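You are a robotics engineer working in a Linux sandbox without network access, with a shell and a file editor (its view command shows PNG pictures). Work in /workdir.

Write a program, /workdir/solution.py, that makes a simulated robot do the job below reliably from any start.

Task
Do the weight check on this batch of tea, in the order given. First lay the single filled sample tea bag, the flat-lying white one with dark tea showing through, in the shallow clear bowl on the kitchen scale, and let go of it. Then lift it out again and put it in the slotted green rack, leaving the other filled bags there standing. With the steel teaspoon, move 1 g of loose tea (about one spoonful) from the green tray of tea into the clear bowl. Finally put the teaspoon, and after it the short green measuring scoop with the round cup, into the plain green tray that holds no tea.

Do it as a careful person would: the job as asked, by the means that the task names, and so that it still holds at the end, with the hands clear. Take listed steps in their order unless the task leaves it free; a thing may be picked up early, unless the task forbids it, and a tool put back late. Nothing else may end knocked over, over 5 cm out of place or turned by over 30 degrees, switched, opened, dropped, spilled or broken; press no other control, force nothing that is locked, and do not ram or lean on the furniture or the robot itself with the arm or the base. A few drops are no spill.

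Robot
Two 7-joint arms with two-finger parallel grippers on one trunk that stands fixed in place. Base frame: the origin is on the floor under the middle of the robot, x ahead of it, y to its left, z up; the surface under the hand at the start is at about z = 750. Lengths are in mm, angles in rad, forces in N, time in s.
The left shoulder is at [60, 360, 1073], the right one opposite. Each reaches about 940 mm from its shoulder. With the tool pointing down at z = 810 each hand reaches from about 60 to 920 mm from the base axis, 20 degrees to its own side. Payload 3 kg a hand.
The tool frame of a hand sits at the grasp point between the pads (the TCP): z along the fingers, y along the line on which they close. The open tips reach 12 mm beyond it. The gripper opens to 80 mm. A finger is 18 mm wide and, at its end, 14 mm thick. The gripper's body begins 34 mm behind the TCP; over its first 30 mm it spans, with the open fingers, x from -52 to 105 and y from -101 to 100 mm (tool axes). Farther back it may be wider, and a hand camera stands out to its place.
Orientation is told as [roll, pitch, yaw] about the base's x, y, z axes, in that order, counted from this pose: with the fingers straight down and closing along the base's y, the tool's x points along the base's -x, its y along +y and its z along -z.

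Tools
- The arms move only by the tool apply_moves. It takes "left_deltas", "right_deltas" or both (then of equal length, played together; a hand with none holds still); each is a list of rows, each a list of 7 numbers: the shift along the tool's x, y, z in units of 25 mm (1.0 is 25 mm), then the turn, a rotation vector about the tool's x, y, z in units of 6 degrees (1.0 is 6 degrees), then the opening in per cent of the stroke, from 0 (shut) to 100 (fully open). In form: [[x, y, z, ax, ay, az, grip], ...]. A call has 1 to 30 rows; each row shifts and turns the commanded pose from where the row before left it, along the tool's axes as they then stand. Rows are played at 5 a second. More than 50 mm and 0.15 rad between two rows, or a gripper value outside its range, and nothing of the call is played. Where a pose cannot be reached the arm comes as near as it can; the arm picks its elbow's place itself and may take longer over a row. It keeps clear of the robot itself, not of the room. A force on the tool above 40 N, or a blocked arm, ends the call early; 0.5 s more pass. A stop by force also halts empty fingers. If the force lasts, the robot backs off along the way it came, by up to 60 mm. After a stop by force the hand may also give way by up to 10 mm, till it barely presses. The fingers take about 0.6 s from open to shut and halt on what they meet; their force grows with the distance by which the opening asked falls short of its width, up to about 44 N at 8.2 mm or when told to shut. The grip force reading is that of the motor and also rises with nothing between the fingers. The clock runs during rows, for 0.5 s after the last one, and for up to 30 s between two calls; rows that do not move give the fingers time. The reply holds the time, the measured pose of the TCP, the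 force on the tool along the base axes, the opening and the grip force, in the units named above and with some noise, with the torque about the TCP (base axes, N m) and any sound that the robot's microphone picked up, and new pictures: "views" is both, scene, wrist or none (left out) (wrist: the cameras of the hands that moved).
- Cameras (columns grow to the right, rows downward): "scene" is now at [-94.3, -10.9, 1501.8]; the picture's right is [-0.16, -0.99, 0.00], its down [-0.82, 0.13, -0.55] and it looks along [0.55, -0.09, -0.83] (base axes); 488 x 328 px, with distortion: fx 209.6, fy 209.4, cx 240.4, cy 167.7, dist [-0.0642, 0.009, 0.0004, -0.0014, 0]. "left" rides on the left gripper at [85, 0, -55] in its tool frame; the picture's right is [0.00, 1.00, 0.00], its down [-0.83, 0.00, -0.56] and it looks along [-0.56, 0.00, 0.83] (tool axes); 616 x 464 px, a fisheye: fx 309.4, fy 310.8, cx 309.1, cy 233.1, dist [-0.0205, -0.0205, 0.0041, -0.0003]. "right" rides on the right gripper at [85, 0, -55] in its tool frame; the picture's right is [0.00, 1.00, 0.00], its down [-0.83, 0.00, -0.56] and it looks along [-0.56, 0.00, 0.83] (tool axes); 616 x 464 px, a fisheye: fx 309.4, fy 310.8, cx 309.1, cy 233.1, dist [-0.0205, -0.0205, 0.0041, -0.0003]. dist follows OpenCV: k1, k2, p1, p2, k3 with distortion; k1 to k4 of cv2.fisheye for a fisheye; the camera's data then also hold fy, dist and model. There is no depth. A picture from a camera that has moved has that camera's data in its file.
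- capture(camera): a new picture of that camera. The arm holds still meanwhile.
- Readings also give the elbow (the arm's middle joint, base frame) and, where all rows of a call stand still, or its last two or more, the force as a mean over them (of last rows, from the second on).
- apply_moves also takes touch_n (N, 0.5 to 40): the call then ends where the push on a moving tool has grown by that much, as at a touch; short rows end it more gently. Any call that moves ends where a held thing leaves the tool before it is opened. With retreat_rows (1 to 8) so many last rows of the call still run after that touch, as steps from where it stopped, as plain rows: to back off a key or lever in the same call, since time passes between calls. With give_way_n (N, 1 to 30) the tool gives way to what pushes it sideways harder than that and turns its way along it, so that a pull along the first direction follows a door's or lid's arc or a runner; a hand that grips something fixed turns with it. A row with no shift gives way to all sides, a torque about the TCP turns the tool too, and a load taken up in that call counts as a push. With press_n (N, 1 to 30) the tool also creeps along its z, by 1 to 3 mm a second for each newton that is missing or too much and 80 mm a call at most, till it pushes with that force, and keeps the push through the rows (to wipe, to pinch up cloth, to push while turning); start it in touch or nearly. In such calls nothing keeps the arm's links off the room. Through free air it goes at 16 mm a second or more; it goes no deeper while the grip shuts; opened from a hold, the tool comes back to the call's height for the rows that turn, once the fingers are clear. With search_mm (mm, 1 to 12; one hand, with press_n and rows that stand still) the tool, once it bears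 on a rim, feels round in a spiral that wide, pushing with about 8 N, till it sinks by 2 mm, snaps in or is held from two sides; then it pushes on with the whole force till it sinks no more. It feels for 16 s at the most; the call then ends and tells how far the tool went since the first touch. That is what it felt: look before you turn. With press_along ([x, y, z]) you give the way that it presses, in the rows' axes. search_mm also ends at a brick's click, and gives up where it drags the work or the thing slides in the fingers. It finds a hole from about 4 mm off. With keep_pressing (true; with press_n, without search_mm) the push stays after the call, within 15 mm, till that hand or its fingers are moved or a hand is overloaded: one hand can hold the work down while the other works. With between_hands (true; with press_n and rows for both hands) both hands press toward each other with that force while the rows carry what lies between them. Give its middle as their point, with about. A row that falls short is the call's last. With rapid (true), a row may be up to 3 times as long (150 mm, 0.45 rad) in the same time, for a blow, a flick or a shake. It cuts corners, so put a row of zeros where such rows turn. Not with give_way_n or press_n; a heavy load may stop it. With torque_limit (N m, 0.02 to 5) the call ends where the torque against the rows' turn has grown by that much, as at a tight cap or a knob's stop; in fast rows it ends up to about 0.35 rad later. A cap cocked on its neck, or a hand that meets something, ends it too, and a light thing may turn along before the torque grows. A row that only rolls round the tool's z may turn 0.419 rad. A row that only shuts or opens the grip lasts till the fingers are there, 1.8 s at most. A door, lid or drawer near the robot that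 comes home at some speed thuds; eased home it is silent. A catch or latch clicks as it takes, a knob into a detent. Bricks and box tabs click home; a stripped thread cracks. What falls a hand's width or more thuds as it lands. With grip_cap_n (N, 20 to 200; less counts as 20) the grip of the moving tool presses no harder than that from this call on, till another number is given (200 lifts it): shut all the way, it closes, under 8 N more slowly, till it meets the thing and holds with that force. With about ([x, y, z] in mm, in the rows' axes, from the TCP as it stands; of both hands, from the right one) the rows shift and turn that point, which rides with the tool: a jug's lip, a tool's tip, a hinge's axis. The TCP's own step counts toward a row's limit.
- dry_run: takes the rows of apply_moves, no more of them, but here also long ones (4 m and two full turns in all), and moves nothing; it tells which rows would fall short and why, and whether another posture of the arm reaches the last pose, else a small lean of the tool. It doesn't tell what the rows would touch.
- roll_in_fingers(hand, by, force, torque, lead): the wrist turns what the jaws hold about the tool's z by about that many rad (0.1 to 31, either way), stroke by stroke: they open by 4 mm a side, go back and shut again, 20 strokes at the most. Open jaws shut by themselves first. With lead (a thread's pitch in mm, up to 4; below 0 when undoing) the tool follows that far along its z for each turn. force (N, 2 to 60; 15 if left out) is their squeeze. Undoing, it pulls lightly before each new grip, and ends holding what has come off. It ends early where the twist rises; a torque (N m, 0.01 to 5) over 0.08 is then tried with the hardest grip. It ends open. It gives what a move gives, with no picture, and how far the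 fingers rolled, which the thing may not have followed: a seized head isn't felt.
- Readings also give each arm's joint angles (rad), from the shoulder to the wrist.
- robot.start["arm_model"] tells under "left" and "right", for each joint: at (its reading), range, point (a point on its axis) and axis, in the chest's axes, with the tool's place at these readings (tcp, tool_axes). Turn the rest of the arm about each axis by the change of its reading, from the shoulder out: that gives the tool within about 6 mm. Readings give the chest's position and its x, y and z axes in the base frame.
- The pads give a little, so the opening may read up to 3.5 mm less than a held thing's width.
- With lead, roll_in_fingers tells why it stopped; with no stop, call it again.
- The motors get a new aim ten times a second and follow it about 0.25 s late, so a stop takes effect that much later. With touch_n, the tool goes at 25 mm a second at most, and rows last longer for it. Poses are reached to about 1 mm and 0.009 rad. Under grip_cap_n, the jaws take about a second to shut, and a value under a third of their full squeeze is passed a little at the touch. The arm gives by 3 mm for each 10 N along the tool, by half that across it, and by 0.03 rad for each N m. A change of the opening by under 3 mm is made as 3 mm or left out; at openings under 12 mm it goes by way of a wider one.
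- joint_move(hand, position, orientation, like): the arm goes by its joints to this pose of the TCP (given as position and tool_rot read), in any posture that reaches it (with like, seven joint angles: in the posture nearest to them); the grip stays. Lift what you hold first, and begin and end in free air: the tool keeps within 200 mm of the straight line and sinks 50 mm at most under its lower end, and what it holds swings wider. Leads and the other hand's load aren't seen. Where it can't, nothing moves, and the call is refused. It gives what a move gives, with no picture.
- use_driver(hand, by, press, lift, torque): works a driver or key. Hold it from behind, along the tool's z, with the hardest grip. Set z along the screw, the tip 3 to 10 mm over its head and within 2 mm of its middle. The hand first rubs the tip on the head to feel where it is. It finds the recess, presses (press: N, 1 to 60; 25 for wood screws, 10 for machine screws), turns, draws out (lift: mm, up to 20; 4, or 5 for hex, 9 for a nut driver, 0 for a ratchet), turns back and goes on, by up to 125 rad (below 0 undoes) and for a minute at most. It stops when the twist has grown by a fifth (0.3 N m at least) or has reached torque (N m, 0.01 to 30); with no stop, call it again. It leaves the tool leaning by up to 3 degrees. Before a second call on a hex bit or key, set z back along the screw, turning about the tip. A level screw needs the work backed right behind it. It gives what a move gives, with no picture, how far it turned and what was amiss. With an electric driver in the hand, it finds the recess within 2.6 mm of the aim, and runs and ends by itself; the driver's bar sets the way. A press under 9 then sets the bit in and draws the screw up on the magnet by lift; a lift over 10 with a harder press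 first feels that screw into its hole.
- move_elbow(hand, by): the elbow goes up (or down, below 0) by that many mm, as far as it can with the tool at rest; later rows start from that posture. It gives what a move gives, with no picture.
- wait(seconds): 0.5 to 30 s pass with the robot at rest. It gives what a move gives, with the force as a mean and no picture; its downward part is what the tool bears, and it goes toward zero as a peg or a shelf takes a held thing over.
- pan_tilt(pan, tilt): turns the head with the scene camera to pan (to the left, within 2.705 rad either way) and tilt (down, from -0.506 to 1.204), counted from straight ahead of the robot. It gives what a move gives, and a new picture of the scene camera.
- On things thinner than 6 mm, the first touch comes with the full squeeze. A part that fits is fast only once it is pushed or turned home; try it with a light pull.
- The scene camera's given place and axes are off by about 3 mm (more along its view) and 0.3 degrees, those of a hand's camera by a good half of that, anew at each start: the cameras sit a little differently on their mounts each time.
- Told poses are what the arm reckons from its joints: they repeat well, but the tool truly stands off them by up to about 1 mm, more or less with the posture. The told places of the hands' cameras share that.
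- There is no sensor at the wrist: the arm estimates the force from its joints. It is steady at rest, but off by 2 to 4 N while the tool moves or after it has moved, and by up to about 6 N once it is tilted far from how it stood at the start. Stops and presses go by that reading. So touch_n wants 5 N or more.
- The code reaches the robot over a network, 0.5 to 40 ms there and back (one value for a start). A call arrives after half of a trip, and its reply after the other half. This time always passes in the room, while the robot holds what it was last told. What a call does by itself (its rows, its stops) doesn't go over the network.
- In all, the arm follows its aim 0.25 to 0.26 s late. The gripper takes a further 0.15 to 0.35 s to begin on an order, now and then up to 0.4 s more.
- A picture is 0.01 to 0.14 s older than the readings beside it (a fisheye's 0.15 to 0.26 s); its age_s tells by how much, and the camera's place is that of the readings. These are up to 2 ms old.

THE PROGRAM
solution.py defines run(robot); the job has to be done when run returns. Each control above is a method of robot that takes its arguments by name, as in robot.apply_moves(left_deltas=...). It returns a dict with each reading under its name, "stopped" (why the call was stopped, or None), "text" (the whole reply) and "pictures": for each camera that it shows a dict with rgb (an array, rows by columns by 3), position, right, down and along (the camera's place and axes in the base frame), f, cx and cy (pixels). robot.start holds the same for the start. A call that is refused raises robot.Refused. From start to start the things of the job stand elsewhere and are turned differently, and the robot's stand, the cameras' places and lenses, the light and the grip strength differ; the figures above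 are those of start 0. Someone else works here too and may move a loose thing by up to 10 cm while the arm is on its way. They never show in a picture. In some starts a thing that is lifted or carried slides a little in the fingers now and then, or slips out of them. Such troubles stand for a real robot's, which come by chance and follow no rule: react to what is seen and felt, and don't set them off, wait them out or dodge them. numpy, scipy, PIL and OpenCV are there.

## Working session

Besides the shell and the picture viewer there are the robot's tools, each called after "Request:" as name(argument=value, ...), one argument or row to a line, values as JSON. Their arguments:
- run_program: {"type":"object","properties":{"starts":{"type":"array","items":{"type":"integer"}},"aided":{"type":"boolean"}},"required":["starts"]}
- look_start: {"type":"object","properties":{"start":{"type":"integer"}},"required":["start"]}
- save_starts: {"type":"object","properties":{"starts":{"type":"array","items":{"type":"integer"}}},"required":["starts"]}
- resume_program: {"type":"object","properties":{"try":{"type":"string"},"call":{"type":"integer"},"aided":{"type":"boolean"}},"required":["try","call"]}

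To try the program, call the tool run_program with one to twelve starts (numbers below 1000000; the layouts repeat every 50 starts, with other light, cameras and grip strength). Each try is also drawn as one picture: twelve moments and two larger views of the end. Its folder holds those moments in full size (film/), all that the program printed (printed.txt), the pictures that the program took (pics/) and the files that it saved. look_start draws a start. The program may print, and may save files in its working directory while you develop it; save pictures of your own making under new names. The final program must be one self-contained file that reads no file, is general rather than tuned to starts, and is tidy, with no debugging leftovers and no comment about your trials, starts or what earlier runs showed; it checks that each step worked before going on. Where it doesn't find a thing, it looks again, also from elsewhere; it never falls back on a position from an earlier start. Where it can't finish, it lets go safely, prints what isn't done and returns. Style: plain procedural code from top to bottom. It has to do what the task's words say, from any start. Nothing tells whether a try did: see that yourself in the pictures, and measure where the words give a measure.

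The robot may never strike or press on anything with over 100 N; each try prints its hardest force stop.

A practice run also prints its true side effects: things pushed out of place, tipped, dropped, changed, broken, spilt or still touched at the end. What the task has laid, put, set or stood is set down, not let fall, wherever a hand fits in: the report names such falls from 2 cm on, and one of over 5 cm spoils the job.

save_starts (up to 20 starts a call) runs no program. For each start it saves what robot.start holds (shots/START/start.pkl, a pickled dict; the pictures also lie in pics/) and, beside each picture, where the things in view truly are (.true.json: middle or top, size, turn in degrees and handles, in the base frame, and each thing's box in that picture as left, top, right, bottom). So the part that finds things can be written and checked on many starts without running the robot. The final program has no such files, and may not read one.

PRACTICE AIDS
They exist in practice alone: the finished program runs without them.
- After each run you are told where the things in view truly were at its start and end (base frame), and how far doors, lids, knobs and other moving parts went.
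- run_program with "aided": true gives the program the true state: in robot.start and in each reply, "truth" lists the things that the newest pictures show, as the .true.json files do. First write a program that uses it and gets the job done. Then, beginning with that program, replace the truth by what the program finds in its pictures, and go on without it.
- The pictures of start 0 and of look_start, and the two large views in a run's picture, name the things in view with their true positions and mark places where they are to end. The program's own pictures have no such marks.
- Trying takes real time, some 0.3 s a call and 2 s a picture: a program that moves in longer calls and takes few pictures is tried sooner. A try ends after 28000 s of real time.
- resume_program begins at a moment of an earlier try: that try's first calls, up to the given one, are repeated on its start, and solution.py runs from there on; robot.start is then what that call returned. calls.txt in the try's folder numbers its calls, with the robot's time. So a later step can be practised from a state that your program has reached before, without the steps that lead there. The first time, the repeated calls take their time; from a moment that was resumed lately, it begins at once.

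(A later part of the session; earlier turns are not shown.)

Request:
run_program(
  starts=[1,4,11,14,20,22,177,0],
  aided=true,
)

```text
start 1: the program crashed; ended at 210 s after 148 calls; force stops 0; side effects: teaspoon is still touched; picture: runs/076_start1/film.png
truly, at the start (base frame, mm): sample tea bag middle [590.0, 117.0, 757.0], turned -90.0 degrees; weighing bowl middle [729.0, -264.0, 801.0], turned -90.0 degrees; slotted rack middle [801.0, 315.0, 781.0], turned -90.0 degrees; teaspoon middle [552.0, -93.0, 757.0], turned -29.0 degrees; tea tray middle [802.0, -80.0, 780.0], turned -89.0 degrees; bright green tray middle [791.0, 86.0, 780.0], turned -87.0 degrees; measuring scoop middle [542.0, -210.0, 763.0], turned -22.0 degrees; filled tea bag middle [703.0, 223.0, 825.0], turned -89.0 degrees; filled tea bag middle [723.0, 223.0, 825.0], turned -90.0 degrees; tare button middle [639.0, -251.0, 772.0], slid to -0.0 (shut 0.0, open 2.0); filled tea bag middle [740.0, 223.0, 824.0], turned -89.0 degrees; power button middle [645.0, -231.0, 772.0], slid to -0.0 (shut 0.0, open 2.0); filled tea bag middle [757.0, 222.0, 826.0], turned -90.0 degrees; filled tea bag middle [710.0, 299.0, 825.0], turned -89.0 degrees; empty tea bag middle [677.0, -407.0, 758.0]; empty tea bag middle [676.0, -402.0, 756.0]
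truly, at the end (base frame, mm): sample tea bag middle [590.0, 117.0, 757.0], turned -90.0 degrees; weighing bowl middle [729.0, -264.0, 801.0], turned -90.0 degrees; slotted rack middle [801.0, 315.0, 781.0], turned -90.0 degrees; teaspoon middle [706.0, -264.0, 891.0], turned 0.0 degrees; tea tray middle [802.0, -80.0, 780.0], turned -89.0 degrees; bright green tray middle [791.0, 86.0, 780.0], turned -87.0 degrees; measuring scoop middle [542.0, -210.0, 763.0], turned -22.0 degrees; kitchen scale middle [706.0, -258.0, 766.0], turned -105.0 degrees; tare button middle [639.0, -251.0, 772.0], slid to -0.0 (shut 0.0, open 2.0); power button middle [645.0, -231.0, 772.0], slid to -0.0 (shut 0.0, open 2.0); empty tea bag middle [766.0, -416.0, 797.0]; pink basket middle [747.0, -413.0, 786.0], turned -91.0 degrees; bag bundle middle [795.0, -414.0, 798.0], turned -91.0 degrees; empty tea bag middle [676.0, -402.0, 756.0]; empty tea bag middle [677.0, -407.0, 758.0]; empty tea bag middle [667.0, -408.0, 754.0]
truly, parts that move: tare button slides from 0 (shut) to 2 (open) mm: -0 at the start, -0 to -0 on the way, -0 at the end; power button slides from 0 (shut) to 2 (open) mm: -0 at the start, -0 to -0 on the way, -0 at the end
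the hand did not get there
Traceback (most recent call last):
  File "solution.py", line 1370, in run
    pour(job, job.things['bowl'][:3] + turn(yaw) @ next(spots), yaw, 64, dwell=3); weigh_by_eye(job)
    ~~~~^^^^^^^^^^^^^^^^^^^^^^^^^^^^^^^^^^^^^^^^^^^^^^^^^^^^^^^^^^^^^^^^^^^^^^^^^
  File "solution.py", line 1325, in w
    try: r = fn(job, *a, **k)
             ~~^^^^^^^^^^^^^^
  File "solution.py", line 1104, in pour
    move_freely(job, [tilted, *[tipped] * (dwell + 1), tilted, level], step=20)
    ~~~~~~~~~~~^^^^^^^^^^^^^^^^^^^^^^^^^^^^^^^^^^^^^^^^^^^^^^^^^^^^^^^^^^^^^^^^
  File "solution.py", line 376, in move_freely
    raise Mishap('the hand did not get there')
<run_path>.Mishap: the hand did not get there

During handling of the above exception, another exception occurred:

Traceback (most recent call last):
  File "solution.py", line 1373, in run
    print(m); recover(job)
              ~~~~~~~^^^^^
  File "solution.py", line 1325, in w
    try: r = fn(job, *a, **k)
             ~~^^^^^^^^^^^^^^
  File "solution.py", line 1236, in recover
    empty_spoon(job)
    ~~~~~~~~~~~^^^^^
  File "solution.py", line 1120, in empty_spoon
    raise Mishap('the spoon cannot be tipped over the tea tray')
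<run_path>.Mishap: the spoon cannot be tipped over the tea tray

start 4: the program ran to its end; ended at 404 s after 244 calls; force stops 0; side effects: none; picture: runs/076_start4/film.png
truly, at the start (base frame, mm): sample tea bag middle [540.0, 17.0, 757.0], turned -90.0 degrees; weighing bowl middle [679.0, -364.0, 801.0], turned -90.0 degrees; slotted rack middle [751.0, 215.0, 781.0], turned -90.0 degrees; teaspoon middle [505.0, -115.0, 757.0], turned 3.0 degrees; tea tray middle [752.0, -180.0, 780.0], turned -88.0 degrees; bright green tray middle [741.0, -14.0, 780.0], turned -87.0 degrees; measuring scoop middle [479.0, -360.0, 763.0], turned 37.0 degrees; filled tea bag middle [653.0, 123.0, 825.0], turned -89.0 degrees; filled tea bag middle [673.0, 124.0, 825.0], turned -90.0 degrees; filled tea bag middle [660.0, 200.0, 825.0], turned -89.0 degrees; filled tea bag middle [690.0, 123.0, 824.0], turned -89.0 degrees; filled tea bag middle [677.0, 199.0, 826.0], turned -91.0 degrees; filled tea bag middle [707.0, 122.0, 826.0], turned -90.0 degrees; filled tea bag middle [697.0, 199.0, 824.0], turned -89.0 degrees; filled tea bag middle [728.0, 123.0, 825.0], turned -91.0 degrees; filled tea bag middle [715.0, 197.0, 825.0], turned -89.0 degrees
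truly, at the end (base frame, mm): sample tea bag middle [540.0, 17.0, 757.0], turned -90.0 degrees; weighing bowl middle [679.0, -364.0, 801.0], turned -90.0 degrees; slotted rack middle [751.0, 215.0, 781.0], turned -90.0 degrees; teaspoon middle [522.0, -146.0, 757.0], turned 0.0 degrees; tea tray middle [752.0, -180.0, 780.0], turned -88.0 degrees; bright green tray middle [741.0, -14.0, 780.0], turned -87.0 degrees; measuring scoop middle [479.0, -360.0, 763.0], turned 37.0 degrees; power button middle [595.0, -331.0, 772.0], slid to -0.0 (shut 0.0, open 2.0); tare button middle [589.0, -351.0, 772.0], slid to -0.0 (shut 0.0, open 2.0); kitchen scale middle [656.0, -358.0, 766.0], turned -105.0 degrees; filled tea bag middle [653.0, 123.0, 825.0], turned -89.0 degrees; green spoon middle [750.0, 25.0, 762.0], turned 0.0 degrees; filled tea bag middle [673.0, 124.0, 825.0], turned -90.0 degrees; filled tea bag middle [690.0, 123.0, 824.0], turned -89.0 degrees; filled tea bag middle [707.0, 122.0, 826.0], turned -90.0 degrees; filled tea bag middle [728.0, 123.0, 825.0], turned -91.0 degrees
truly, parts that move: tare button slides from 0 (shut) to 2 (open) mm: -0 at the start, -0 to -0 on the way, -0 at the end; power button slides from 0 (shut) to 2 (open) mm: -0 at the start, -0 to -0 on the way, -0 at the end

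start 11: the program ran to its end; ended at 398 s after 237 calls; force stops 0; side effects: none; picture: runs/076_start11/film.png
truly, at the start (base frame, mm): sample tea bag middle [490.0, 67.0, 757.0], turned -90.0 degrees; weighing bowl middle [629.0, -314.0, 801.0], turned -90.0 degrees; slotted rack middle [701.0, 265.0, 781.0], turned -90.0 degrees; teaspoon middle [454.0, -58.0, 757.0], turned -48.0 degrees; tea tray middle [702.0, -130.0, 780.0], turned -89.0 degrees; bright green tray middle [691.0, 36.0, 780.0], turned -87.0 degrees; measuring scoop middle [447.0, -302.0, 763.0], turned -103.0 degrees; filled tea bag middle [603.0, 173.0, 825.0], turned -89.0 degrees; filled tea bag middle [623.0, 173.0, 825.0], turned -90.0 degrees; filled tea bag middle [640.0, 173.0, 824.0], turned -89.0 degrees; filled tea bag middle [657.0, 172.0, 826.0], turned -90.0 degrees; filled tea bag middle [610.0, 249.0, 825.0], turned -89.0 degrees; filled tea bag middle [678.0, 173.0, 825.0], turned -91.0 degrees; filled tea bag middle [627.0, 249.0, 826.0], turned -91.0 degrees; filled tea bag middle [695.0, 173.0, 825.0], turned -90.0 degrees; filled tea bag middle [648.0, 249.0, 824.0], turned -89.0 degrees
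truly, at the end (base frame, mm): sample tea bag middle [490.0, 67.0, 757.0], turned -90.0 degrees; weighing bowl middle [629.0, -314.0, 801.0], turned -90.0 degrees; slotted rack middle [701.0, 265.0, 781.0], turned -90.0 degrees; teaspoon middle [468.0, -91.0, 757.0], turned 0.0 degrees; tea tray middle [702.0, -130.0, 780.0], turned -89.0 degrees; bright green tray middle [691.0, 36.0, 780.0], turned -87.0 degrees; measuring scoop middle [447.0, -302.0, 763.0], turned -103.0 degrees; power button middle [545.0, -281.0, 772.0], slid to -0.0 (shut 0.0, open 2.0); tare button middle [539.0, -301.0, 772.0], slid to -0.0 (shut 0.0, open 2.0); kitchen scale middle [606.0, -308.0, 766.0], turned -105.0 degrees; filled tea bag middle [603.0, 173.0, 825.0], turned -89.0 degrees; filled tea bag middle [623.0, 173.0, 825.0], turned -90.0 degrees; green spoon middle [700.0, 75.0, 762.0], turned 0.0 degrees; filled tea bag middle [640.0, 173.0, 824.0], turned -89.0 degrees; filled tea bag middle [657.0, 172.0, 826.0], turned -90.0 degrees; filled tea bag middle [678.0, 173.0, 825.0], turned -91.0 degrees
truly, parts that move: power button slides from 0 (shut) to 2 (open) mm: -0 at the start, -0 to -0 on the way, -0 at the end; tare button slides from 0 (shut) to 2 (open) mm: -0 at the start, -0 to -0 on the way, -0 at the end

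start 14: the program ran to its end; ended at 506 s after 320 calls; force stops 0; side effects: none; picture: runs/076_start14/film.png
truly, at the start (base frame, mm): sample tea bag middle [490.0, 117.0, 757.0], turned -90.0 degrees; weighing bowl middle [629.0, -264.0, 801.0], turned -90.0 degrees; slotted rack middle [701.0, 315.0, 781.0], turned -90.0 degrees; teaspoon middle [450.0, -13.0, 757.0], turned 143.0 degrees; tea tray middle [702.0, -80.0, 780.0], turned -88.0 degrees; bright green tray middle [691.0, 86.0, 780.0], turned -87.0 degrees; measuring scoop middle [446.0, -210.0, 763.0], turned 175.0 degrees; tare button middle [539.0, -251.0, 772.0], slid to -0.0 (shut 0.0, open 2.0); power button middle [545.0, -231.0, 772.0], slid to -0.0 (shut 0.0, open 2.0); kitchen scale middle [606.0, -258.0, 766.0], turned -105.0 degrees; filled tea bag middle [657.0, 222.0, 826.0], turned -90.0 degrees; filled tea bag middle [678.0, 223.0, 825.0], turned -91.0 degrees; filled tea bag middle [640.0, 223.0, 824.0], turned -89.0 degrees; filled tea bag middle [695.0, 223.0, 825.0], turned -90.0 degrees; filled tea bag middle [623.0, 224.0, 825.0], turned -90.0 degrees; filled tea bag middle [717.0, 224.0, 824.0], turned -91.0 degrees
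truly, at the end (base frame, mm): sample tea bag middle [490.0, 117.0, 757.0], turned -90.0 degrees; weighing bowl middle [629.0, -264.0, 801.0], turned -90.0 degrees; slotted rack middle [701.0, 315.0, 781.0], turned -90.0 degrees; teaspoon middle [470.0, -40.0, 757.0], turned 0.0 degrees; tea tray middle [702.0, -80.0, 780.0], turned -88.0 degrees; bright green tray middle [691.0, 86.0, 780.0], turned -87.0 degrees; measuring scoop middle [446.0, -210.0, 763.0], turned 175.0 degrees; power button middle [545.0, -231.0, 772.0], slid to -0.0 (shut 0.0, open 2.0); tare button middle [539.0, -251.0, 772.0], slid to -0.0 (shut 0.0, open 2.0); kitchen scale middle [606.0, -258.0, 766.0], turned -105.0 degrees; filled tea bag middle [603.0, 223.0, 825.0], turned -89.0 degrees; filled tea bag middle [623.0, 224.0, 825.0], turned -90.0 degrees; green spoon middle [700.0, 125.0, 762.0], turned 0.0 degrees; filled tea bag middle [640.0, 223.0, 824.0], turned -89.0 degrees; filled tea bag middle [657.0, 222.0, 826.0], turned -90.0 degrees; filled tea bag middle [678.0, 223.0, 825.0], turned -91.0 degrees
truly, parts that move: tare button slides from 0 (shut) to 2 (open) mm: -0 at the start, -0 to -0 on the way, -0 at the end; power button slides from 0 (shut) to 2 (open) mm: -0 at the start, -0 to -0 on the way, -0 at the end

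start 20: the program ran to its end; ended at 369 s after 225 calls; force stops 0; side effects: none; picture: runs/076_start20/film.png
truly, at the start (base frame, mm): sample tea bag middle [590.0, 17.0, 757.0], turned -90.0 degrees; weighing bowl middle [729.0, -364.0, 801.0], turned -90.0 degrees; slotted rack middle [801.0, 215.0, 781.0], turned -90.0 degrees; teaspoon middle [532.0, -116.0, 757.0], turned -54.0 degrees; tea tray middle [802.0, -180.0, 780.0], turned -88.0 degrees; bright green tray middle [791.0, -14.0, 780.0], turned -87.0 degrees; measuring scoop middle [527.0, -313.0, 763.0], turned 84.0 degrees; kitchen scale middle [706.0, -358.0, 766.0], turned -105.0 degrees; filled tea bag middle [703.0, 123.0, 825.0], turned -89.0 degrees; empty tea bag middle [676.0, -502.0, 756.0]; empty tea bag middle [677.0, -506.0, 758.0]; empty tea bag middle [687.0, -516.0, 757.0]; empty tea bag middle [766.0, -515.0, 797.0]; filled tea bag middle [723.0, 124.0, 825.0], turned -90.0 degrees; pink basket middle [747.0, -512.0, 786.0], turned -91.0 degrees; filled tea bag middle [710.0, 200.0, 825.0], turned -89.0 degrees
truly, at the end (base frame, mm): sample tea bag middle [590.0, 17.0, 757.0], turned -90.0 degrees; weighing bowl middle [729.0, -364.0, 801.0], turned -90.0 degrees; slotted rack middle [801.0, 215.0, 781.0], turned -90.0 degrees; teaspoon middle [573.0, -223.0, 757.0], turned 0.0 degrees; tea tray middle [802.0, -180.0, 780.0], turned -89.0 degrees; bright green tray middle [791.0, -14.0, 780.0], turned -87.0 degrees; measuring scoop middle [527.0, -313.0, 763.0], turned 84.0 degrees; power button middle [645.0, -331.0, 772.0], slid to -0.0 (shut 0.0, open 2.0); tare button middle [639.0, -351.0, 772.0], slid to -0.0 (shut 0.0, open 2.0);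 kitchen scale middle [706.0, -358.0, 766.0], turned -105.0 degrees; empty tea bag middle [676.0, -502.0, 756.0]; empty tea bag middle [677.0, -506.0, 758.0]; pink basket middle [747.0, -512.0, 786.0], turned -91.0 degrees; empty tea bag middle [766.0, -515.0, 797.0]; green spoon middle [800.0, 25.0, 762.0], turned 0.0 degrees; filled tea bag middle [703.0, 123.0, 825.0], turned -89.0 degrees
truly, parts that move: tare button slides from 0 (shut) to 2 (open) mm: -0 at the start, -0 to -0 on the way, -0 at the end; power button slides from 0 (shut) to 2 (open) mm: -0 at the start, -0 to -0 on the way, -0 at the end

start 22: the program ran to its end; ended at 418 s after 246 calls; force stops 0; side effects: none; picture: runs/076_start22/film.png
truly, at the start (base frame, mm): sample tea bag middle [490.0, 17.0, 757.0], turned -90.0 degrees; weighing bowl middle [629.0, -364.0, 801.0], turned -90.0 degrees; slotted rack middle [701.0, 215.0, 781.0], turned -90.0 degrees; teaspoon middle [468.0, -137.0, 757.0], turned 174.0 degrees; tea tray middle [702.0, -180.0, 780.0], turned -89.0 degrees; bright green tray middle [691.0, -14.0, 780.0], turned -87.0 degrees; measuring scoop middle [423.0, -308.0, 763.0], turned -71.0 degrees; power button middle [545.0, -331.0, 772.0], slid to -0.0 (shut 0.0, open 2.0); tare button middle [539.0, -351.0, 772.0], slid to -0.0 (shut 0.0, open 2.0); kitchen scale middle [606.0, -358.0, 766.0], turned -105.0 degrees; filled tea bag middle [603.0, 123.0, 825.0], turned -89.0 degrees; filled tea bag middle [623.0, 123.0, 825.0], turned -90.0 degrees; filled tea bag middle [640.0, 123.0, 824.0], turned -89.0 degrees; filled tea bag middle [657.0, 122.0, 826.0], turned -90.0 degrees; filled tea bag middle [610.0, 199.0, 825.0],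 turned -89.0 degrees; filled tea bag middle [678.0, 123.0, 825.0], turned -91.0 degrees
truly, at the end (base frame, mm): sample tea bag middle [490.0, 17.0, 757.0], turned -90.0 degrees; weighing bowl middle [629.0, -364.0, 801.0], turned -90.0 degrees; slotted rack middle [701.0, 215.0, 781.0], turned -90.0 degrees; teaspoon middle [473.0, -141.0, 757.0], turned -1.0 degrees; tea tray middle [702.0, -180.0, 780.0], turned -89.0 degrees; bright green tray middle [691.0, -14.0, 780.0], turned -87.0 degrees; measuring scoop middle [423.0, -308.0, 763.0], turned -71.0 degrees; power button middle [545.0, -331.0, 772.0], slid to -0.0 (shut 0.0, open 2.0); tare button middle [539.0, -351.0, 772.0], slid to -0.0 (shut 0.0, open 2.0); kitchen scale middle [606.0, -358.0, 766.0], turned -105.0 degrees; filled tea bag middle [603.0, 123.0, 825.0], turned -89.0 degrees; filled tea bag middle [623.0, 123.0, 825.0], turned -90.0 degrees; green spoon middle [700.0, 25.0, 762.0], turned 0.0 degrees; filled tea bag middle [640.0, 123.0, 824.0], turned -89.0 degrees; filled tea bag middle [657.0, 122.0, 826.0], turned -90.0 degrees; filled tea bag middle [678.0, 123.0, 825.0], turned -91.0 degrees
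truly, parts that move: power button slides from 0 (shut) to 2 (open) mm: -0 at the start, -0 to -0 on the way, -0 at the end; tare button slides from 0 (shut) to 2 (open) mm: -0 at the start, -0 to -0 on the way, -0 at the end

start 177: the program ran to its end; ended at 598 s after 373 calls; force stops 0; side effects: none; picture: runs/076_start177/film.png
truly, at the start (base frame, mm): sample tea bag middle [540.0, 67.0, 757.0], turned -90.0 degrees; weighing bowl middle [679.0, -314.0, 801.0], turned -90.0 degrees; slotted rack middle [751.0, 265.0, 781.0], turned -90.0 degrees; teaspoon middle [500.0, -68.0, 757.0], turned 137.0 degrees; tea tray middle [880.0, -219.0, 780.0], turned 0.0 degrees; bright green tray middle [741.0, 36.0, 780.0], turned -87.0 degrees; measuring scoop middle [475.0, -311.0, 763.0], turned 5.0 degrees; filled tea bag middle [653.0, 173.0, 825.0], turned -89.0 degrees; filled tea bag middle [673.0, 174.0, 825.0], turned -90.0 degrees; filled tea bag middle [690.0, 173.0, 824.0], turned -89.0 degrees; filled tea bag middle [707.0, 172.0, 826.0], turned -90.0 degrees; filled tea bag middle [728.0, 173.0, 825.0], turned -91.0 degrees; filled tea bag middle [745.0, 173.0, 825.0], turned -90.0 degrees; filled tea bag middle [660.0, 250.0, 825.0], turned -89.0 degrees; filled tea bag middle [677.0, 249.0, 826.0], turned -91.0 degrees; filled tea bag middle [767.0, 174.0, 824.0], turned -91.0 degrees
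truly, at the end (base frame, mm): sample tea bag middle [540.0, 67.0, 757.0], turned -90.0 degrees; weighing bowl middle [679.0, -314.0, 801.0], turned -90.0 degrees; slotted rack middle [751.0, 265.0, 781.0], turned -90.0 degrees; teaspoon middle [516.0, -91.0, 757.0], turned 0.0 degrees; tea tray middle [878.0, -220.0, 780.0], turned 0.0 degrees; bright green tray middle [741.0, 36.0, 780.0], turned -87.0 degrees; measuring scoop middle [475.0, -311.0, 763.0], turned 5.0 degrees; power button middle [595.0, -281.0, 772.0], slid to -0.0 (shut 0.0, open 2.0); tare button middle [589.0, -301.0, 772.0], slid to -0.0 (shut 0.0, open 2.0); kitchen scale middle [656.0, -308.0, 766.0], turned -105.0 degrees; filled tea bag middle [653.0, 173.0, 825.0], turned -89.0 degrees; filled tea bag middle [673.0, 174.0, 825.0], turned -90.0 degrees; green spoon middle [750.0, 75.0, 762.0], turned 0.0 degrees; filled tea bag middle [690.0, 173.0, 824.0], turned -89.0 degrees; filled tea bag middle [707.0, 172.0, 826.0], turned -90.0 degrees; filled tea bag middle [728.0, 173.0, 825.0], turned -91.0 degrees
truly, parts that move: tare button slides from 0 (shut) to 2 (open) mm: -0 at the start, -0 to -0 on the way, -0 at the end; power button slides from 0 (shut) to 2 (open) mm: -0 at the start, -0 to -0 on the way, -0 at the end
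the bowl seems to have been moved
the bowl seems to have been moved

start 0: the program ran to its end; ended at 469 s after 287 calls; force stops 0; side effects: none; picture: runs/076_start0/film.png
truly, at the start (base frame, mm): sample tea bag middle [540.0, 117.0, 757.0], turned -90.0 degrees; weighing bowl middle [679.0, -264.0, 801.0], turned -90.0 degrees; slotted rack middle [751.0, 315.0, 781.0], turned -90.0 degrees; teaspoon middle [469.0, -115.0, 757.0], turned -93.0 degrees; tea tray middle [752.0, -80.0, 780.0], turned -88.0 degrees; bright green tray middle [741.0, 86.0, 780.0], turned -87.0 degrees; measuring scoop middle [485.0, -246.0, 763.0], turned 167.0 degrees; tare button middle [589.0, -251.0, 772.0], slid to -0.0 (shut 0.0, open 2.0); power button middle [595.0, -231.0, 772.0], slid to -0.0 (shut 0.0, open 2.0); kitchen scale middle [656.0, -258.0, 766.0], turned -105.0 degrees; empty tea bag middle [716.0, -415.0, 797.0]; filled tea bag middle [653.0, 223.0, 825.0], turned -89.0 degrees; pink basket middle [697.0, -412.0, 786.0], turned -91.0 degrees; bag bundle middle [745.0, -414.0, 798.0], turned -91.0 degrees; empty tea bag middle [626.0, -402.0, 756.0]; empty tea bag middle [627.0, -406.0, 758.0]
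truly, at the end (base frame, mm): sample tea bag middle [540.0, 117.0, 757.0], turned -90.0 degrees; weighing bowl middle [679.0, -264.0, 801.0], turned -90.0 degrees; slotted rack middle [751.0, 315.0, 781.0], turned -90.0 degrees; teaspoon middle [515.0, -46.0, 757.0], turned 2.0 degrees; tea tray middle [752.0, -80.0, 780.0], turned -88.0 degrees; bright green tray middle [741.0, 86.0, 780.0], turned -87.0 degrees; measuring scoop middle [485.0, -246.0, 763.0], turned 167.0 degrees; power button middle [595.0, -231.0, 772.0], slid to -0.0 (shut 0.0, open 2.0); tare button middle [589.0, -251.0, 772.0], slid to -0.0 (shut 0.0, open 2.0); kitchen scale middle [656.0, -258.0, 766.0], turned -105.0 degrees; filled tea bag middle [653.0, 223.0, 825.0], turned -89.0 degrees; green spoon middle [750.0, 125.0, 762.0], turned 0.0 degrees; filled tea bag middle [673.0, 224.0, 825.0], turned -90.0 degrees; filled tea bag middle [690.0, 223.0, 824.0], turned -89.0 degrees; filled tea bag middle [707.0, 222.0, 826.0], turned -90.0 degrees; filled tea bag middle [728.0, 223.0, 825.0], turned -91.0 degrees
truly, parts that move: tare button slides from 0 (shut) to 2 (open) mm: -0 at the start, -0 to -0 on the way, -0 at the end; power button slides from 0 (shut) to 2 (open) mm: -0 at the start, -0 to -0 on the way, -0 at the end
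stopped in row 1 (right hand): the held thing left the tool; the commanded pose is now the measured one
```

```bash
cd /workdir; ls; ls runs | tail -20; cat tools/dose.py; wc -l src/*.py
```

```text
__pycache__
dev
log.txt
pics
runs
shots
solution.py
src
start0
tools
view
074_start14
074_start3
074_start4
074_start6
075_start127
075_start177
075_start227
075_start70
075_start71
075_start72
075_start73
075_start74
076_start0
076_start1
076_start11
076_start14
076_start177
076_start20
076_start22
076_start4
import glob,re,sys
for pat in sys.argv[1:]:
  for f in sorted(glob.glob('runs/%s_*/log.txt'%pat)):
    out='';tilt=None;last=0
    for l in open(f):
        m=re.search(r' dig (\S+) (\S+) ->',l)
        if m: out+=' | d%s,%s'%m.groups()
        m=re.search(r' pour .* (\S+) ->',l)
        if m: tilt=float(m.group(1))
        m=re.search(r'clumps (\S+)',l)
        if m and tilt is not None:
            c=float(m.group(1))
            out+=' %d:%+.0f'%(tilt,c-last) if abs(c-last)>.5 else ' .'
            last=c
    if out: print(f.split('/')[1][:3],f.split('/')[1][9:],'=%.1f'%last,out)
  230 src/a_head.py
   98 src/b_vision.py
  141 src/c_motion.py
  128 src/d_find.py
  255 src/e_handle.py
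  425 src/f_steps.py
 1277 total
```

```bash
cd /workdir; cat src/f_steps.py
```

```text
# ---------------------------------------------------------------- the tea bag

def take_bag(job, *choices):
    """Pinch the bag with the first of these grips that there is room for, or else fetch it out by one end."""
    if job.things['bag'][2] == TABLE or lies_in(job, 'bag', 'bowl') or lies_in(job, 'bag', 'rack'):
        for ways in choices:
            if choose_grip(job, 'bag', ways):
                return pick_up(job, 'bag', ways)
    pick_up(job, 'bag', BAG_CORNER_GRIPS)
    raise Mishap('the bag has to be laid flat first')


def put_in_bowl(job):
    """Lay the held bag in the bowl, turned so that there is room to take it again the way the rack needs it."""
    def can_be_taken(yaw):
        pose = np.array([*job.things['bowl'][:2], ground(job.things, job.things['bowl'][:3]), yaw])
        return any(fits(job.things, hand_for(pose, grip), grip.opening) for grip in BAG_GRIPS_FOR_RACK[:12])

    good = {yaw for yaw in range(0, 360, 15) if can_be_taken(yaw)}
    yaws = [yaw for yaw in good if {(yaw - 15) % 360, (yaw + 15) % 360} <= good] or range(0, 360, 15)
    put_in(job, 'bowl', [(0, 0)], [job.grip.spin + yaw for yaw in yaws], (job.grip.lean,))


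def lay_bag_in_bowl(job):
    locate(job, 'bowl')
    if not is_put_in(job, 'bag', 'bowl', BAG_GRIPS):
        take_bag(job, BAG_GRIPS)
        put_in_bowl(job)


def put_bag_in_rack(job):
    """The bag is laid crosswise on the strip of floor in front of the standing bags."""
    for kind in ('rack', 'bowl'):
        locate(job, kind)
    if is_put_in(job, 'bag', 'rack', BAG_GRIPS_FOR_RACK):
        return
    take_bag(job, BAG_GRIPS_FOR_RACK, BAG_GRIPS)
    if abs(wrap(job.grip.spin)) != 90:
        put_in_bowl(job)
        pick_up(job, 'bag', BAG_GRIPS_FOR_RACK)
    put_in(job, 'rack', [(0, -45), (0, -57), (0, -20)], (0,), (-10, -14, -18), (0, 5, 10))


# ---------------------------------------------------------------- the teaspoon

SPOON_TIP = np.array([70.0, 0.0, 7.5])
# How far the spoon may have slid, drooped and rolled in the fingers.
SLIP_FOR_SPOONING = (6.5, 10, 13.5)
SLIP_FOR_CARRYING = (9, 25, 25)


def park_spoon(job):
    """Lay the held spoon on the table in front of the trays, pointing at them: there is room for every grip."""
    height = job.source[2] - job.origin[2] + TABLE + 1
    lean, roll = job.source[4] + np.clip(job.droop, -10, 15), job.source[5]
    for ahead, yaw, place in itertools.product((73, 51), (0, 20, -20), bare_places(job)):
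        pose = np.array([*(place + [ahead, 0, 0] - turn(yaw) @ SPOON_TIP)[:2], TABLE, yaw])
        hand = unwound([0, 0, height, pose[3] + job.grip.spin, lean, roll])
        hand[:2] = (pose - pose_of_held(job, hand))[:2]
        if (ground(job.things, placed(pose, SPOON_OUTLINE), 15).max() == TABLE and fits(job.things, raised(hand, 4), 18)
                and fits(job.things, hand_for(pose, SPOON_GRIP), 50)):
            return set_down(job, hand)
    set_down(job, job.source)


def roll_of_spoon(job):
    """How far the spoon lies rolled, seen from the side: 180 if it is upside down."""
    pose = job.things['spoon']
    yaw = wrap(pose[3] + 90, 180)
    travel(job, hand_with_camera_at(pose[:3] + turn(yaw) @ [-130, 0, 150], yaw, -10), opening=80)
    picture = look(job)
    if sharpen(picture, 'upturned spoon', pose)[1] > sharpen(picture, 'spoon', pose)[1] + 0.15:
        return 180
    return max(SPOON_ROLLS, key=lambda roll: sharpen(picture, ('spoon', roll), pose)[1])


def turn_spoon_over(job):
    """Gripped askew, the flat handle tips onto its side in the fingers. Rolling the hand back does the rest."""
    pick_up(job, 'spoon', SPOON_TURNING_GRIPS)
    job.source = raised(job.source, 6) * [1, 1, 1, 1, 1, -1]
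    park_spoon(job)


def take_spoon(job):
    """Pick the spoon up by its handle, with the camera over its bowl.

    The flat handle is held by its edges and tips over if it is held askew, so the hand rolls the way the spoon lies.
    If it lies upside down, or there is no room for that grip, it is first laid the way the grip needs it.
    """
    for _ in range(5):
        locate(job, 'spoon')
        roll = roll_of_spoon(job)
        if roll == 180:
            if choose_grip(job, 'spoon', SPOON_TURNING_GRIPS):
                turn_spoon_over(job)
            else:
                drag(job, 'spoon', SPOON_DRAGS, [(-45, 0)])
        elif choose_grip(job, 'spoon', SPOON_GRIPS[-int(roll / 12)]):
            pick_up(job, 'spoon', SPOON_GRIPS[-int(roll / 12)])
            job.grip, job.tip = SPOON_GRIP, in_tool(SPOON_GRIP, SPOON_TIP)
            return
        elif choose_grip(job, 'spoon', SPOON_NECK_GRIPS):
            pick_up(job, 'spoon', SPOON_NECK_GRIPS)
            park_spoon(job)
        else:
            drag(job, 'spoon', SPOON_DRAGS, [(-45, 0)])
    raise Mishap('the spoon cannot be laid ready for the grip')


def spoon_hand(job, tip, yaw, tilt):
    """The hand's pose that has the spoon's tip at this place, the spoon pointing along yaw and tilted tip down.

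    Where the arm is too short for that, the hand rolls toward the shoulder.
    """
    def rolled(roll):
        angles = [yaw + 180, job.grip.lean + job.droop - tilt, roll]
        return unwound([*(tip - axes(*angles) @ job.tip), *angles])

    side = min((-1, 1), key=lambda roll: stretch(rolled(roll)))
    return next((hand for hand in map(rolled, side * np.arange(0, 25, 2)) if stretch(hand) < 708), rolled(0))


def measure_spoon(job):
    """See over the bare table how far the empty spoon has slid, drooped and rolled in the fingers."""
    _, rim, weights = edge('red', SPOON_OUTLINE[np.r_[-13:0, 0:12]], 1, (0.4, 1, 1.8), (0.4, 1, 1.8))

    def slipped(slip, points):
        slide, droop, roll, swing, aside = slip
        pivot, rotation = np.array([-15, 0, 7]), turn(0, droop - 8) @ turn(swing, 0, roll) @ turn(0, 8)
        return in_tool(job.grip, (points + [slide, 0, 0] - pivot) @ rotation.T + pivot + [0, aside, 0])

    for place in bare_places(job)[:3]:
        carry(job, spoon_hand(job, place + [64, 0, 72], 0, 0))
        picture, hand = look(job), hand_pose(job)

        def misfit(slip):
            return weights @ sample(picture, picture['maps']['red'], carried(hand, slipped(slip, rim)))

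        def settled(roll):
            rough = min(itertools.product(range(-24, 25, 2), range(-12, 41, 4), [roll], [-roll / 8], [0]), key=misfit)
            simplex = rough + np.vstack([np.zeros(5), np.diag([1, 2, 5, 1, 1])])
            return minimize(misfit, rough, method='Nelder-Mead', options={'initial_simplex': simplex, 'xatol': 0.1})

        best = min(map(settled, (-16, 0, 16)), key=lambda result: result.fun)
        if best.fun < -0.7:
            job.tip, job.droop = slipped(best.x, SPOON_TIP), best.x[1]
            job.middle, job.load = slipped(best.x, np.zeros(3)), slipped(best.x, UNDERSIDE['spoon'])
            return best.x[:3] + [0, 0, 2.5]
    return None


def hold_spoon(job, limits):
    """Have the spoon sit well in the fingers; lay it down and take it anew if it doesn't."""
    for _ in range(5):
        if not job.held:
            take_spoon(job)
        slip = measure_spoon(job) if job.reply['right_opening'] > 3.8 else None
        if slip is not None and np.all(np.abs(slip) < limits):
            return
        park_spoon(job)
    raise Mishap('the spoon does not sit well in the fingers')


# ---------------------------------------------------------------- the loose tea

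# The leaves fall in small clumps. One of them shades about 40 square mm of the bowl and weighs about 0.084 g.
GRAMS_PER_AREA = 0.084 / 40
WANTED_GRAMS = 1.0
# Clumps come off the spoon several at a time, so pouring stops a little short of what is wanted.
ENOUGH_GRAMS = 0.9
# Heights of the spoon's tip over the table. They leave room for the spoon to droop.
CARRY_HEIGHT = 130
POUR_HEIGHT = 80
# Up to the first tilt, the top of the heap rolls off the spoon bit by bit. The rest comes in rushes, up to the second.
GENTLE_TILT = 42
STEEP_TILT = 66


def shaded_area(picture, bowl):
    """Area of the bowl that the leaves cover, counted by the light they take away, so that blur doesn't matter."""
    steps = np.arange(-76, 76.1, 0.5)
    points = lattice(steps, steps, [0]).reshape(len(steps), len(steps), 3)
    radius = np.hypot(points[..., 0], points[..., 1])
    points[..., 2] = np.interp(radius, [45, 60, 70, 79], [37, 44, 55, 70])
    light = sample(picture, picture['rgb'].mean(axis=2).astype(np.float32), points + bowl[:3])
    blank = cv2.medianBlur(cv2.morphologyEx(light, cv2.MORPH_CLOSE, np.ones((61, 61))).astype(np.uint8), 21)
    _, blobs = cv2.connectedComponents(((light < 0.75 * blank) & (radius < 72)).astype(np.uint8))
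    leaves = np.isin(blobs, blobs[(light < 0.5 * blank) & (blobs > 0)])
    leaves = cv2.dilate(leaves.astype(np.uint8), np.ones((7, 7))) > 0
    bare = (~leaves & (radius < 72)).astype(np.float32)
    blank = cv2.GaussianBlur(light * bare, (0, 0), 10)[leaves] / (cv2.GaussianBlur(bare, (0, 0), 10)[leaves] + 1e-9)
    return np.sum(1 - (light[leaves] / blank) ** 2.2) / 4


def spoon_yaw(job):
    """The way the spoon points between the tray and the bowl: along the tray, as far as that is within easy reach."""
    return np.clip(job.things['tea tray'][3], -60, 30)


def weigh_by_eye(job):
    """Grams of tea in the bowl. The spoon stays over the tea tray meanwhile, if that is close enough to the bowl."""
    tray, bowl = job.things['tea tray'], job.things['bowl']
    x, y, _ = (bowl[:3] - tray[:3]) @ turn(tray[3])
    away = placed(tray, [np.clip(x, -100, 65), np.clip(y, -48, 48), 0]) - bowl[:3]
    tip = bowl[:3] + away * min(1, 170 / np.linalg.norm(away)) + turn(spoon_yaw(job)) @ [25, 0, CARRY_HEIGHT]
    carry(job, spoon_hand(job, tip, spoon_yaw(job), -8), step=25)
    picture = look(job)
    for kind in ('bowl', 'tea tray'):
        check_in_passing(job, picture, kind)
    return GRAMS_PER_AREA * shaded_area(picture, sharpen(picture, 'bowl', bowl)[0])


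def plan_stroke(job, beside, reach):
    """Poses of the hand that push the spoon from the middle of the tray into the heap ahead and lift it out level.

    Where the tray is hard to reach, the spoon is held aslant, so that the hand has to roll as little as can be.
    """
    tray, options = job.things['tea tray'], []
    things = {**without(job.things, 'tea tray'), 'bare tea tray': tray}
    stroke = [(33, 100, 0), (33, 57, 20), (33, 21, 20), (reach, 20.5, 12), (reach + 3, 52, 0), (reach, 90, -8),
              (reach - 40, CARRY_HEIGHT, -8)]
    for aside, slant in itertools.product({beside, beside / 2, 0}, range(-40, 41, 5)):
        hands = [spoon_hand(job, placed(tray, [along, aside, height]), tray[3] + slant, tilt)
                 for along, height, tilt in stroke]
        if all(fits(things, hand, 14) and headroom(things, carried(hand, job.load), 4) > 0 for hand in hands):
            options.append((max(abs(hand[5]) for hand in hands) + abs(slant) / 10 + abs(aside - beside), hands))
    if not options:
        raise Mishap('the tea cannot be reached')
    return min(options, key=lambda option: option[0])[1]


def dig(job, beside, reach):
    """Fetch a spoonful from this far beside the tray's middle line and this far along it."""
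    job.digs += 1
    above, tilted, lowered, *scooping, lifted = plan_stroke(job, beside, reach)
    carry(job, above)
    job.laden = True
    move_freely(job, [tilted])
    move_freely(job, [lowered], step=12)
    move_freely(job, scooping, step=8, twist=3)
    move_freely(job, [lifted], step=22)
    check_hold(job)


def pour(job, place, yaw, tilt, dwell=0):
    """Tilt the spoon this far with its tip over a place, stay so for some rows, and level it again."""
    level, tilted, tipped = (spoon_hand(job, place + UP * height, yaw, angle)
                             for height, angle in ((CARRY_HEIGHT, -8), (POUR_HEIGHT + 10, 14), (POUR_HEIGHT, tilt)))
    carry(job, level, step=25)
    move_freely(job, [tilted, *[tipped] * (dwell + 1), tilted, level], step=20)
    check_hold(job)


def empty_spoon(job):
    """Tip what is left on the spoon back into the tea tray."""
    tray, job.laden, options = job.things['tea tray'], False, []
    for slant, along, beside in itertools.product(range(-90, 46, 15), (-55, -30, 20, 60), (0, -25, 25)):
        place, yaw = placed(tray, [along, beside, 0]), tray[3] + slant
        level = spoon_hand(job, place + UP * CARRY_HEIGHT, yaw, -8)
        tipped = spoon_hand(job, place + UP * POUR_HEIGHT, yaw, 68)
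        if within_reach(level) and fits(job.things, tipped, 6):
            cost = abs(level[5]) + abs(tipped[5]) + (abs(slant) + abs(along + 30) + 3 * abs(beside)) / 10
            options.append((cost, tipped, place, yaw))
    best = cheapest(job, options)
    if not best:
        raise Mishap('the spoon cannot be tipped over the tea tray')
    pour(job, *best[2:], 68, dwell=4)


def trickle(job, grams):
    """Dip the spoon over the bowl, a little more steeply each time, till there is enough or the spoon is empty.

    The last bit is only ever taken from the top of a heap. The handle tapers, so the opening tells when the spoon has
    slid too far in the fingers to go on.
    """
    tilt, snug, yaw = 12, job.reply['right_opening'], spoon_yaw(job)
    for spot_in_bowl in itertools.cycle([(-5, -16, 0), (-5, 14, 0), (-20, 0, 0)]):
        missing = WANTED_GRAMS - grams
        steepest = STEEP_TILT if missing > 0.2 else GENTLE_TILT
        if grams >= ENOUGH_GRAMS or tilt >= steepest or abs(job.reply['right_opening'] - snug) > 0.7:
            return grams
        tilt = min(steepest, tilt + max(3, 6 * missing) * (2 if tilt < 30 else 1))
        pour(job, job.things['bowl'][:3] + turn(yaw) @ spot_in_bowl, yaw, tilt)
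        grams = weigh_by_eye(job)


def dose_tea(job):
    """Fetch spoonfuls till there is enough in the bowl, digging deeper after each one that brought little."""
    for kind in ('plain tray', 'bowl', 'tea tray'):
        locate(job, kind)
    hold_spoon(job, SLIP_FOR_SPOONING)
    grams, deeper = weigh_by_eye(job), 0
    while grams < ENOUGH_GRAMS:
        if job.digs == 15:
            raise Mishap('the spoon brings up too little tea')
        beside, missing = (0, -30, 30)[job.digs % 3], WANTED_GRAMS - grams
        dig(job, beside, min((81 if missing > 0.5 else 77) - (4 if beside else 0) + deeper, 98))
        grams = trickle(job, grams)
        deeper += 5 * (WANTED_GRAMS - grams > 0.55 * missing)
        empty_spoon(job)
        if grams < ENOUGH_GRAMS:
            hold_spoon(job, SLIP_FOR_SPOONING)
    print(f'tea in the bowl: about {grams:.2f} g')


# ---------------------------------------------------------------- tidying up

def stow_spoon(job):
    if not job.held:
        locate(job, 'plain tray')
        if is_put_in(job, 'spoon', 'plain tray', SPOON_GRIPS[0]):
            return
    hold_spoon(job, SLIP_FOR_CARRYING)
    put_in(job, 'plain tray', [(x, -28) for x in range(30, -41, -10)], (180,), np.arange(-16, 21, 2) + job.droop)


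def draw_scoop_clear(job):
    """Slide the scoop out to the lane and along it, till there is ample room to take it."""
    outward, way = min(0, lane(job) - 20 - job.things['scoop'][0]), []
    for along in range(0, 241, 30):
        way.append((outward, along))
        if len(fitting(job, 'scoop', SCOOP_GRIPS, way[-1])) > 30:
            break
    drag(job, 'scoop', SCOOP_DRAGS, way)
    locate(job, 'scoop')


def stow_scoop(job):
    locate(job, 'plain tray')
    if is_put_in(job, 'scoop', 'plain tray', SLANTED_SCOOP_GRIPS):
        return
    if job.things['scoop'][2] == TABLE and not choose_grip(job, 'scoop', SCOOP_GRIPS):
        draw_scoop_clear(job)
    pick_up(job, 'scoop', SCOOP_GRIPS if choose_grip(job, 'scoop', SCOOP_GRIPS) else SLANTED_SCOOP_GRIPS)
    leans = job.grip.lean + np.array([0, -5, 5, -10, 10])
    put_in(job, 'plain tray', [(-86, 0), (-76, 0), (-66, 0)], SCOOP_SPINS, leans)


# ---------------------------------------------------------------- the job

def new_job(robot):
    """All that the program knows while it works."""
    return SimpleNamespace(
        robot=robot,
        reply=robot.start,                     # the newest readings
        opening={'left': 80, 'right': 80},     # the openings asked for
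        gains=white_balance(robot.start['pictures']['right']),
        camera_shift=np.zeros(3),              # how far the hand camera sits off its given place
        things={},                             # poses of the things that are not in the hand
        held=None,                             # the thing in the hand,
        grip=None,                             # how it was taken,
        source=None,                           # the hand's pose then,
        origin=None,                           # and its own pose then
        middle=None,                           # its middle in the tool's axes,
        load=None,                             # its underside,
        tip=None,                              # and the spoon's tip
        droop=0.0,                             # how far the spoon has drooped in the fingers
        laden=False,                           # whether there may be tea on the spoon
        fallen=False,                          # whether the thing last held has fallen
        digs=0,                                # spoonfuls fetched
        doubts=[])                             # containers that seemed to have been moved


def take_stock(job):
    move_freely(job, [[400, 480, 1080, 0, 0, 0]], side='left')
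    survey(job, CONTAINERS + LOOSE)
    calibrate_camera(job)


def recover(job):
    """After a mishap: note where a lost thing will have fallen, get the hand clear, and lay down what it holds."""
    move(job, [], rest=2)
    if job.held and not holding(job):
        job.things[job.held] = pose_of_held(job, hand_pose(job))
        job.held, job.fallen = None, True
        move(job, [], opening=job.grip.opening, rest=3)
    if hand_pose(job)[2] < TABLE + 120:
        move(job, [raised(hand_pose(job), 40)], step=15)
    unwind(job)
    if job.held == 'spoon':
        if job.laden:
            empty_spoon(job)
        park_spoon(job)
    elif dangles(job):
        set_down(job, spare_place(job))
    elif job.held:
        set_down(job, job.source)


def persist(job, step):
    """Try a step till it has worked, starting afresh from what is seen after each mishap. Three knocks end it."""
    knocks = 0
    for attempt in range(12):
        try:
            if attempt:
                recover(job)
            step(job)
            return True
        except (Mishap, job.robot.Refused) as mishap:
            print(f'{step.__name__}: {mishap}')
            knocks += 'force' in str(mishap) or 'blocked' in str(mishap)
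            if knocks == 3:
                break
    return False


def withdraw(job):
    recover(job)
    travel(job, [450, -300, 1030, 0, 0, 0], opening=80)


def run(robot):
    job = new_job(robot)
    steps = [(take_stock, 'find the things'),
             (lay_bag_in_bowl, 'lay the sample bag in the bowl'),
             (put_bag_in_rack, 'put the sample bag in the rack'),
             (dose_tea, 'spoon 1 g of tea into the bowl'),
             (stow_spoon, 'put the teaspoon in the plain tray'),
             (stow_scoop, 'put the scoop in the plain tray')]
    while steps and persist(job, steps[0][0]):
        steps.pop(0)
    persist(job, withdraw)
    print('not done: ' + '; '.join(text for _, text in steps) if steps else 'done')
```

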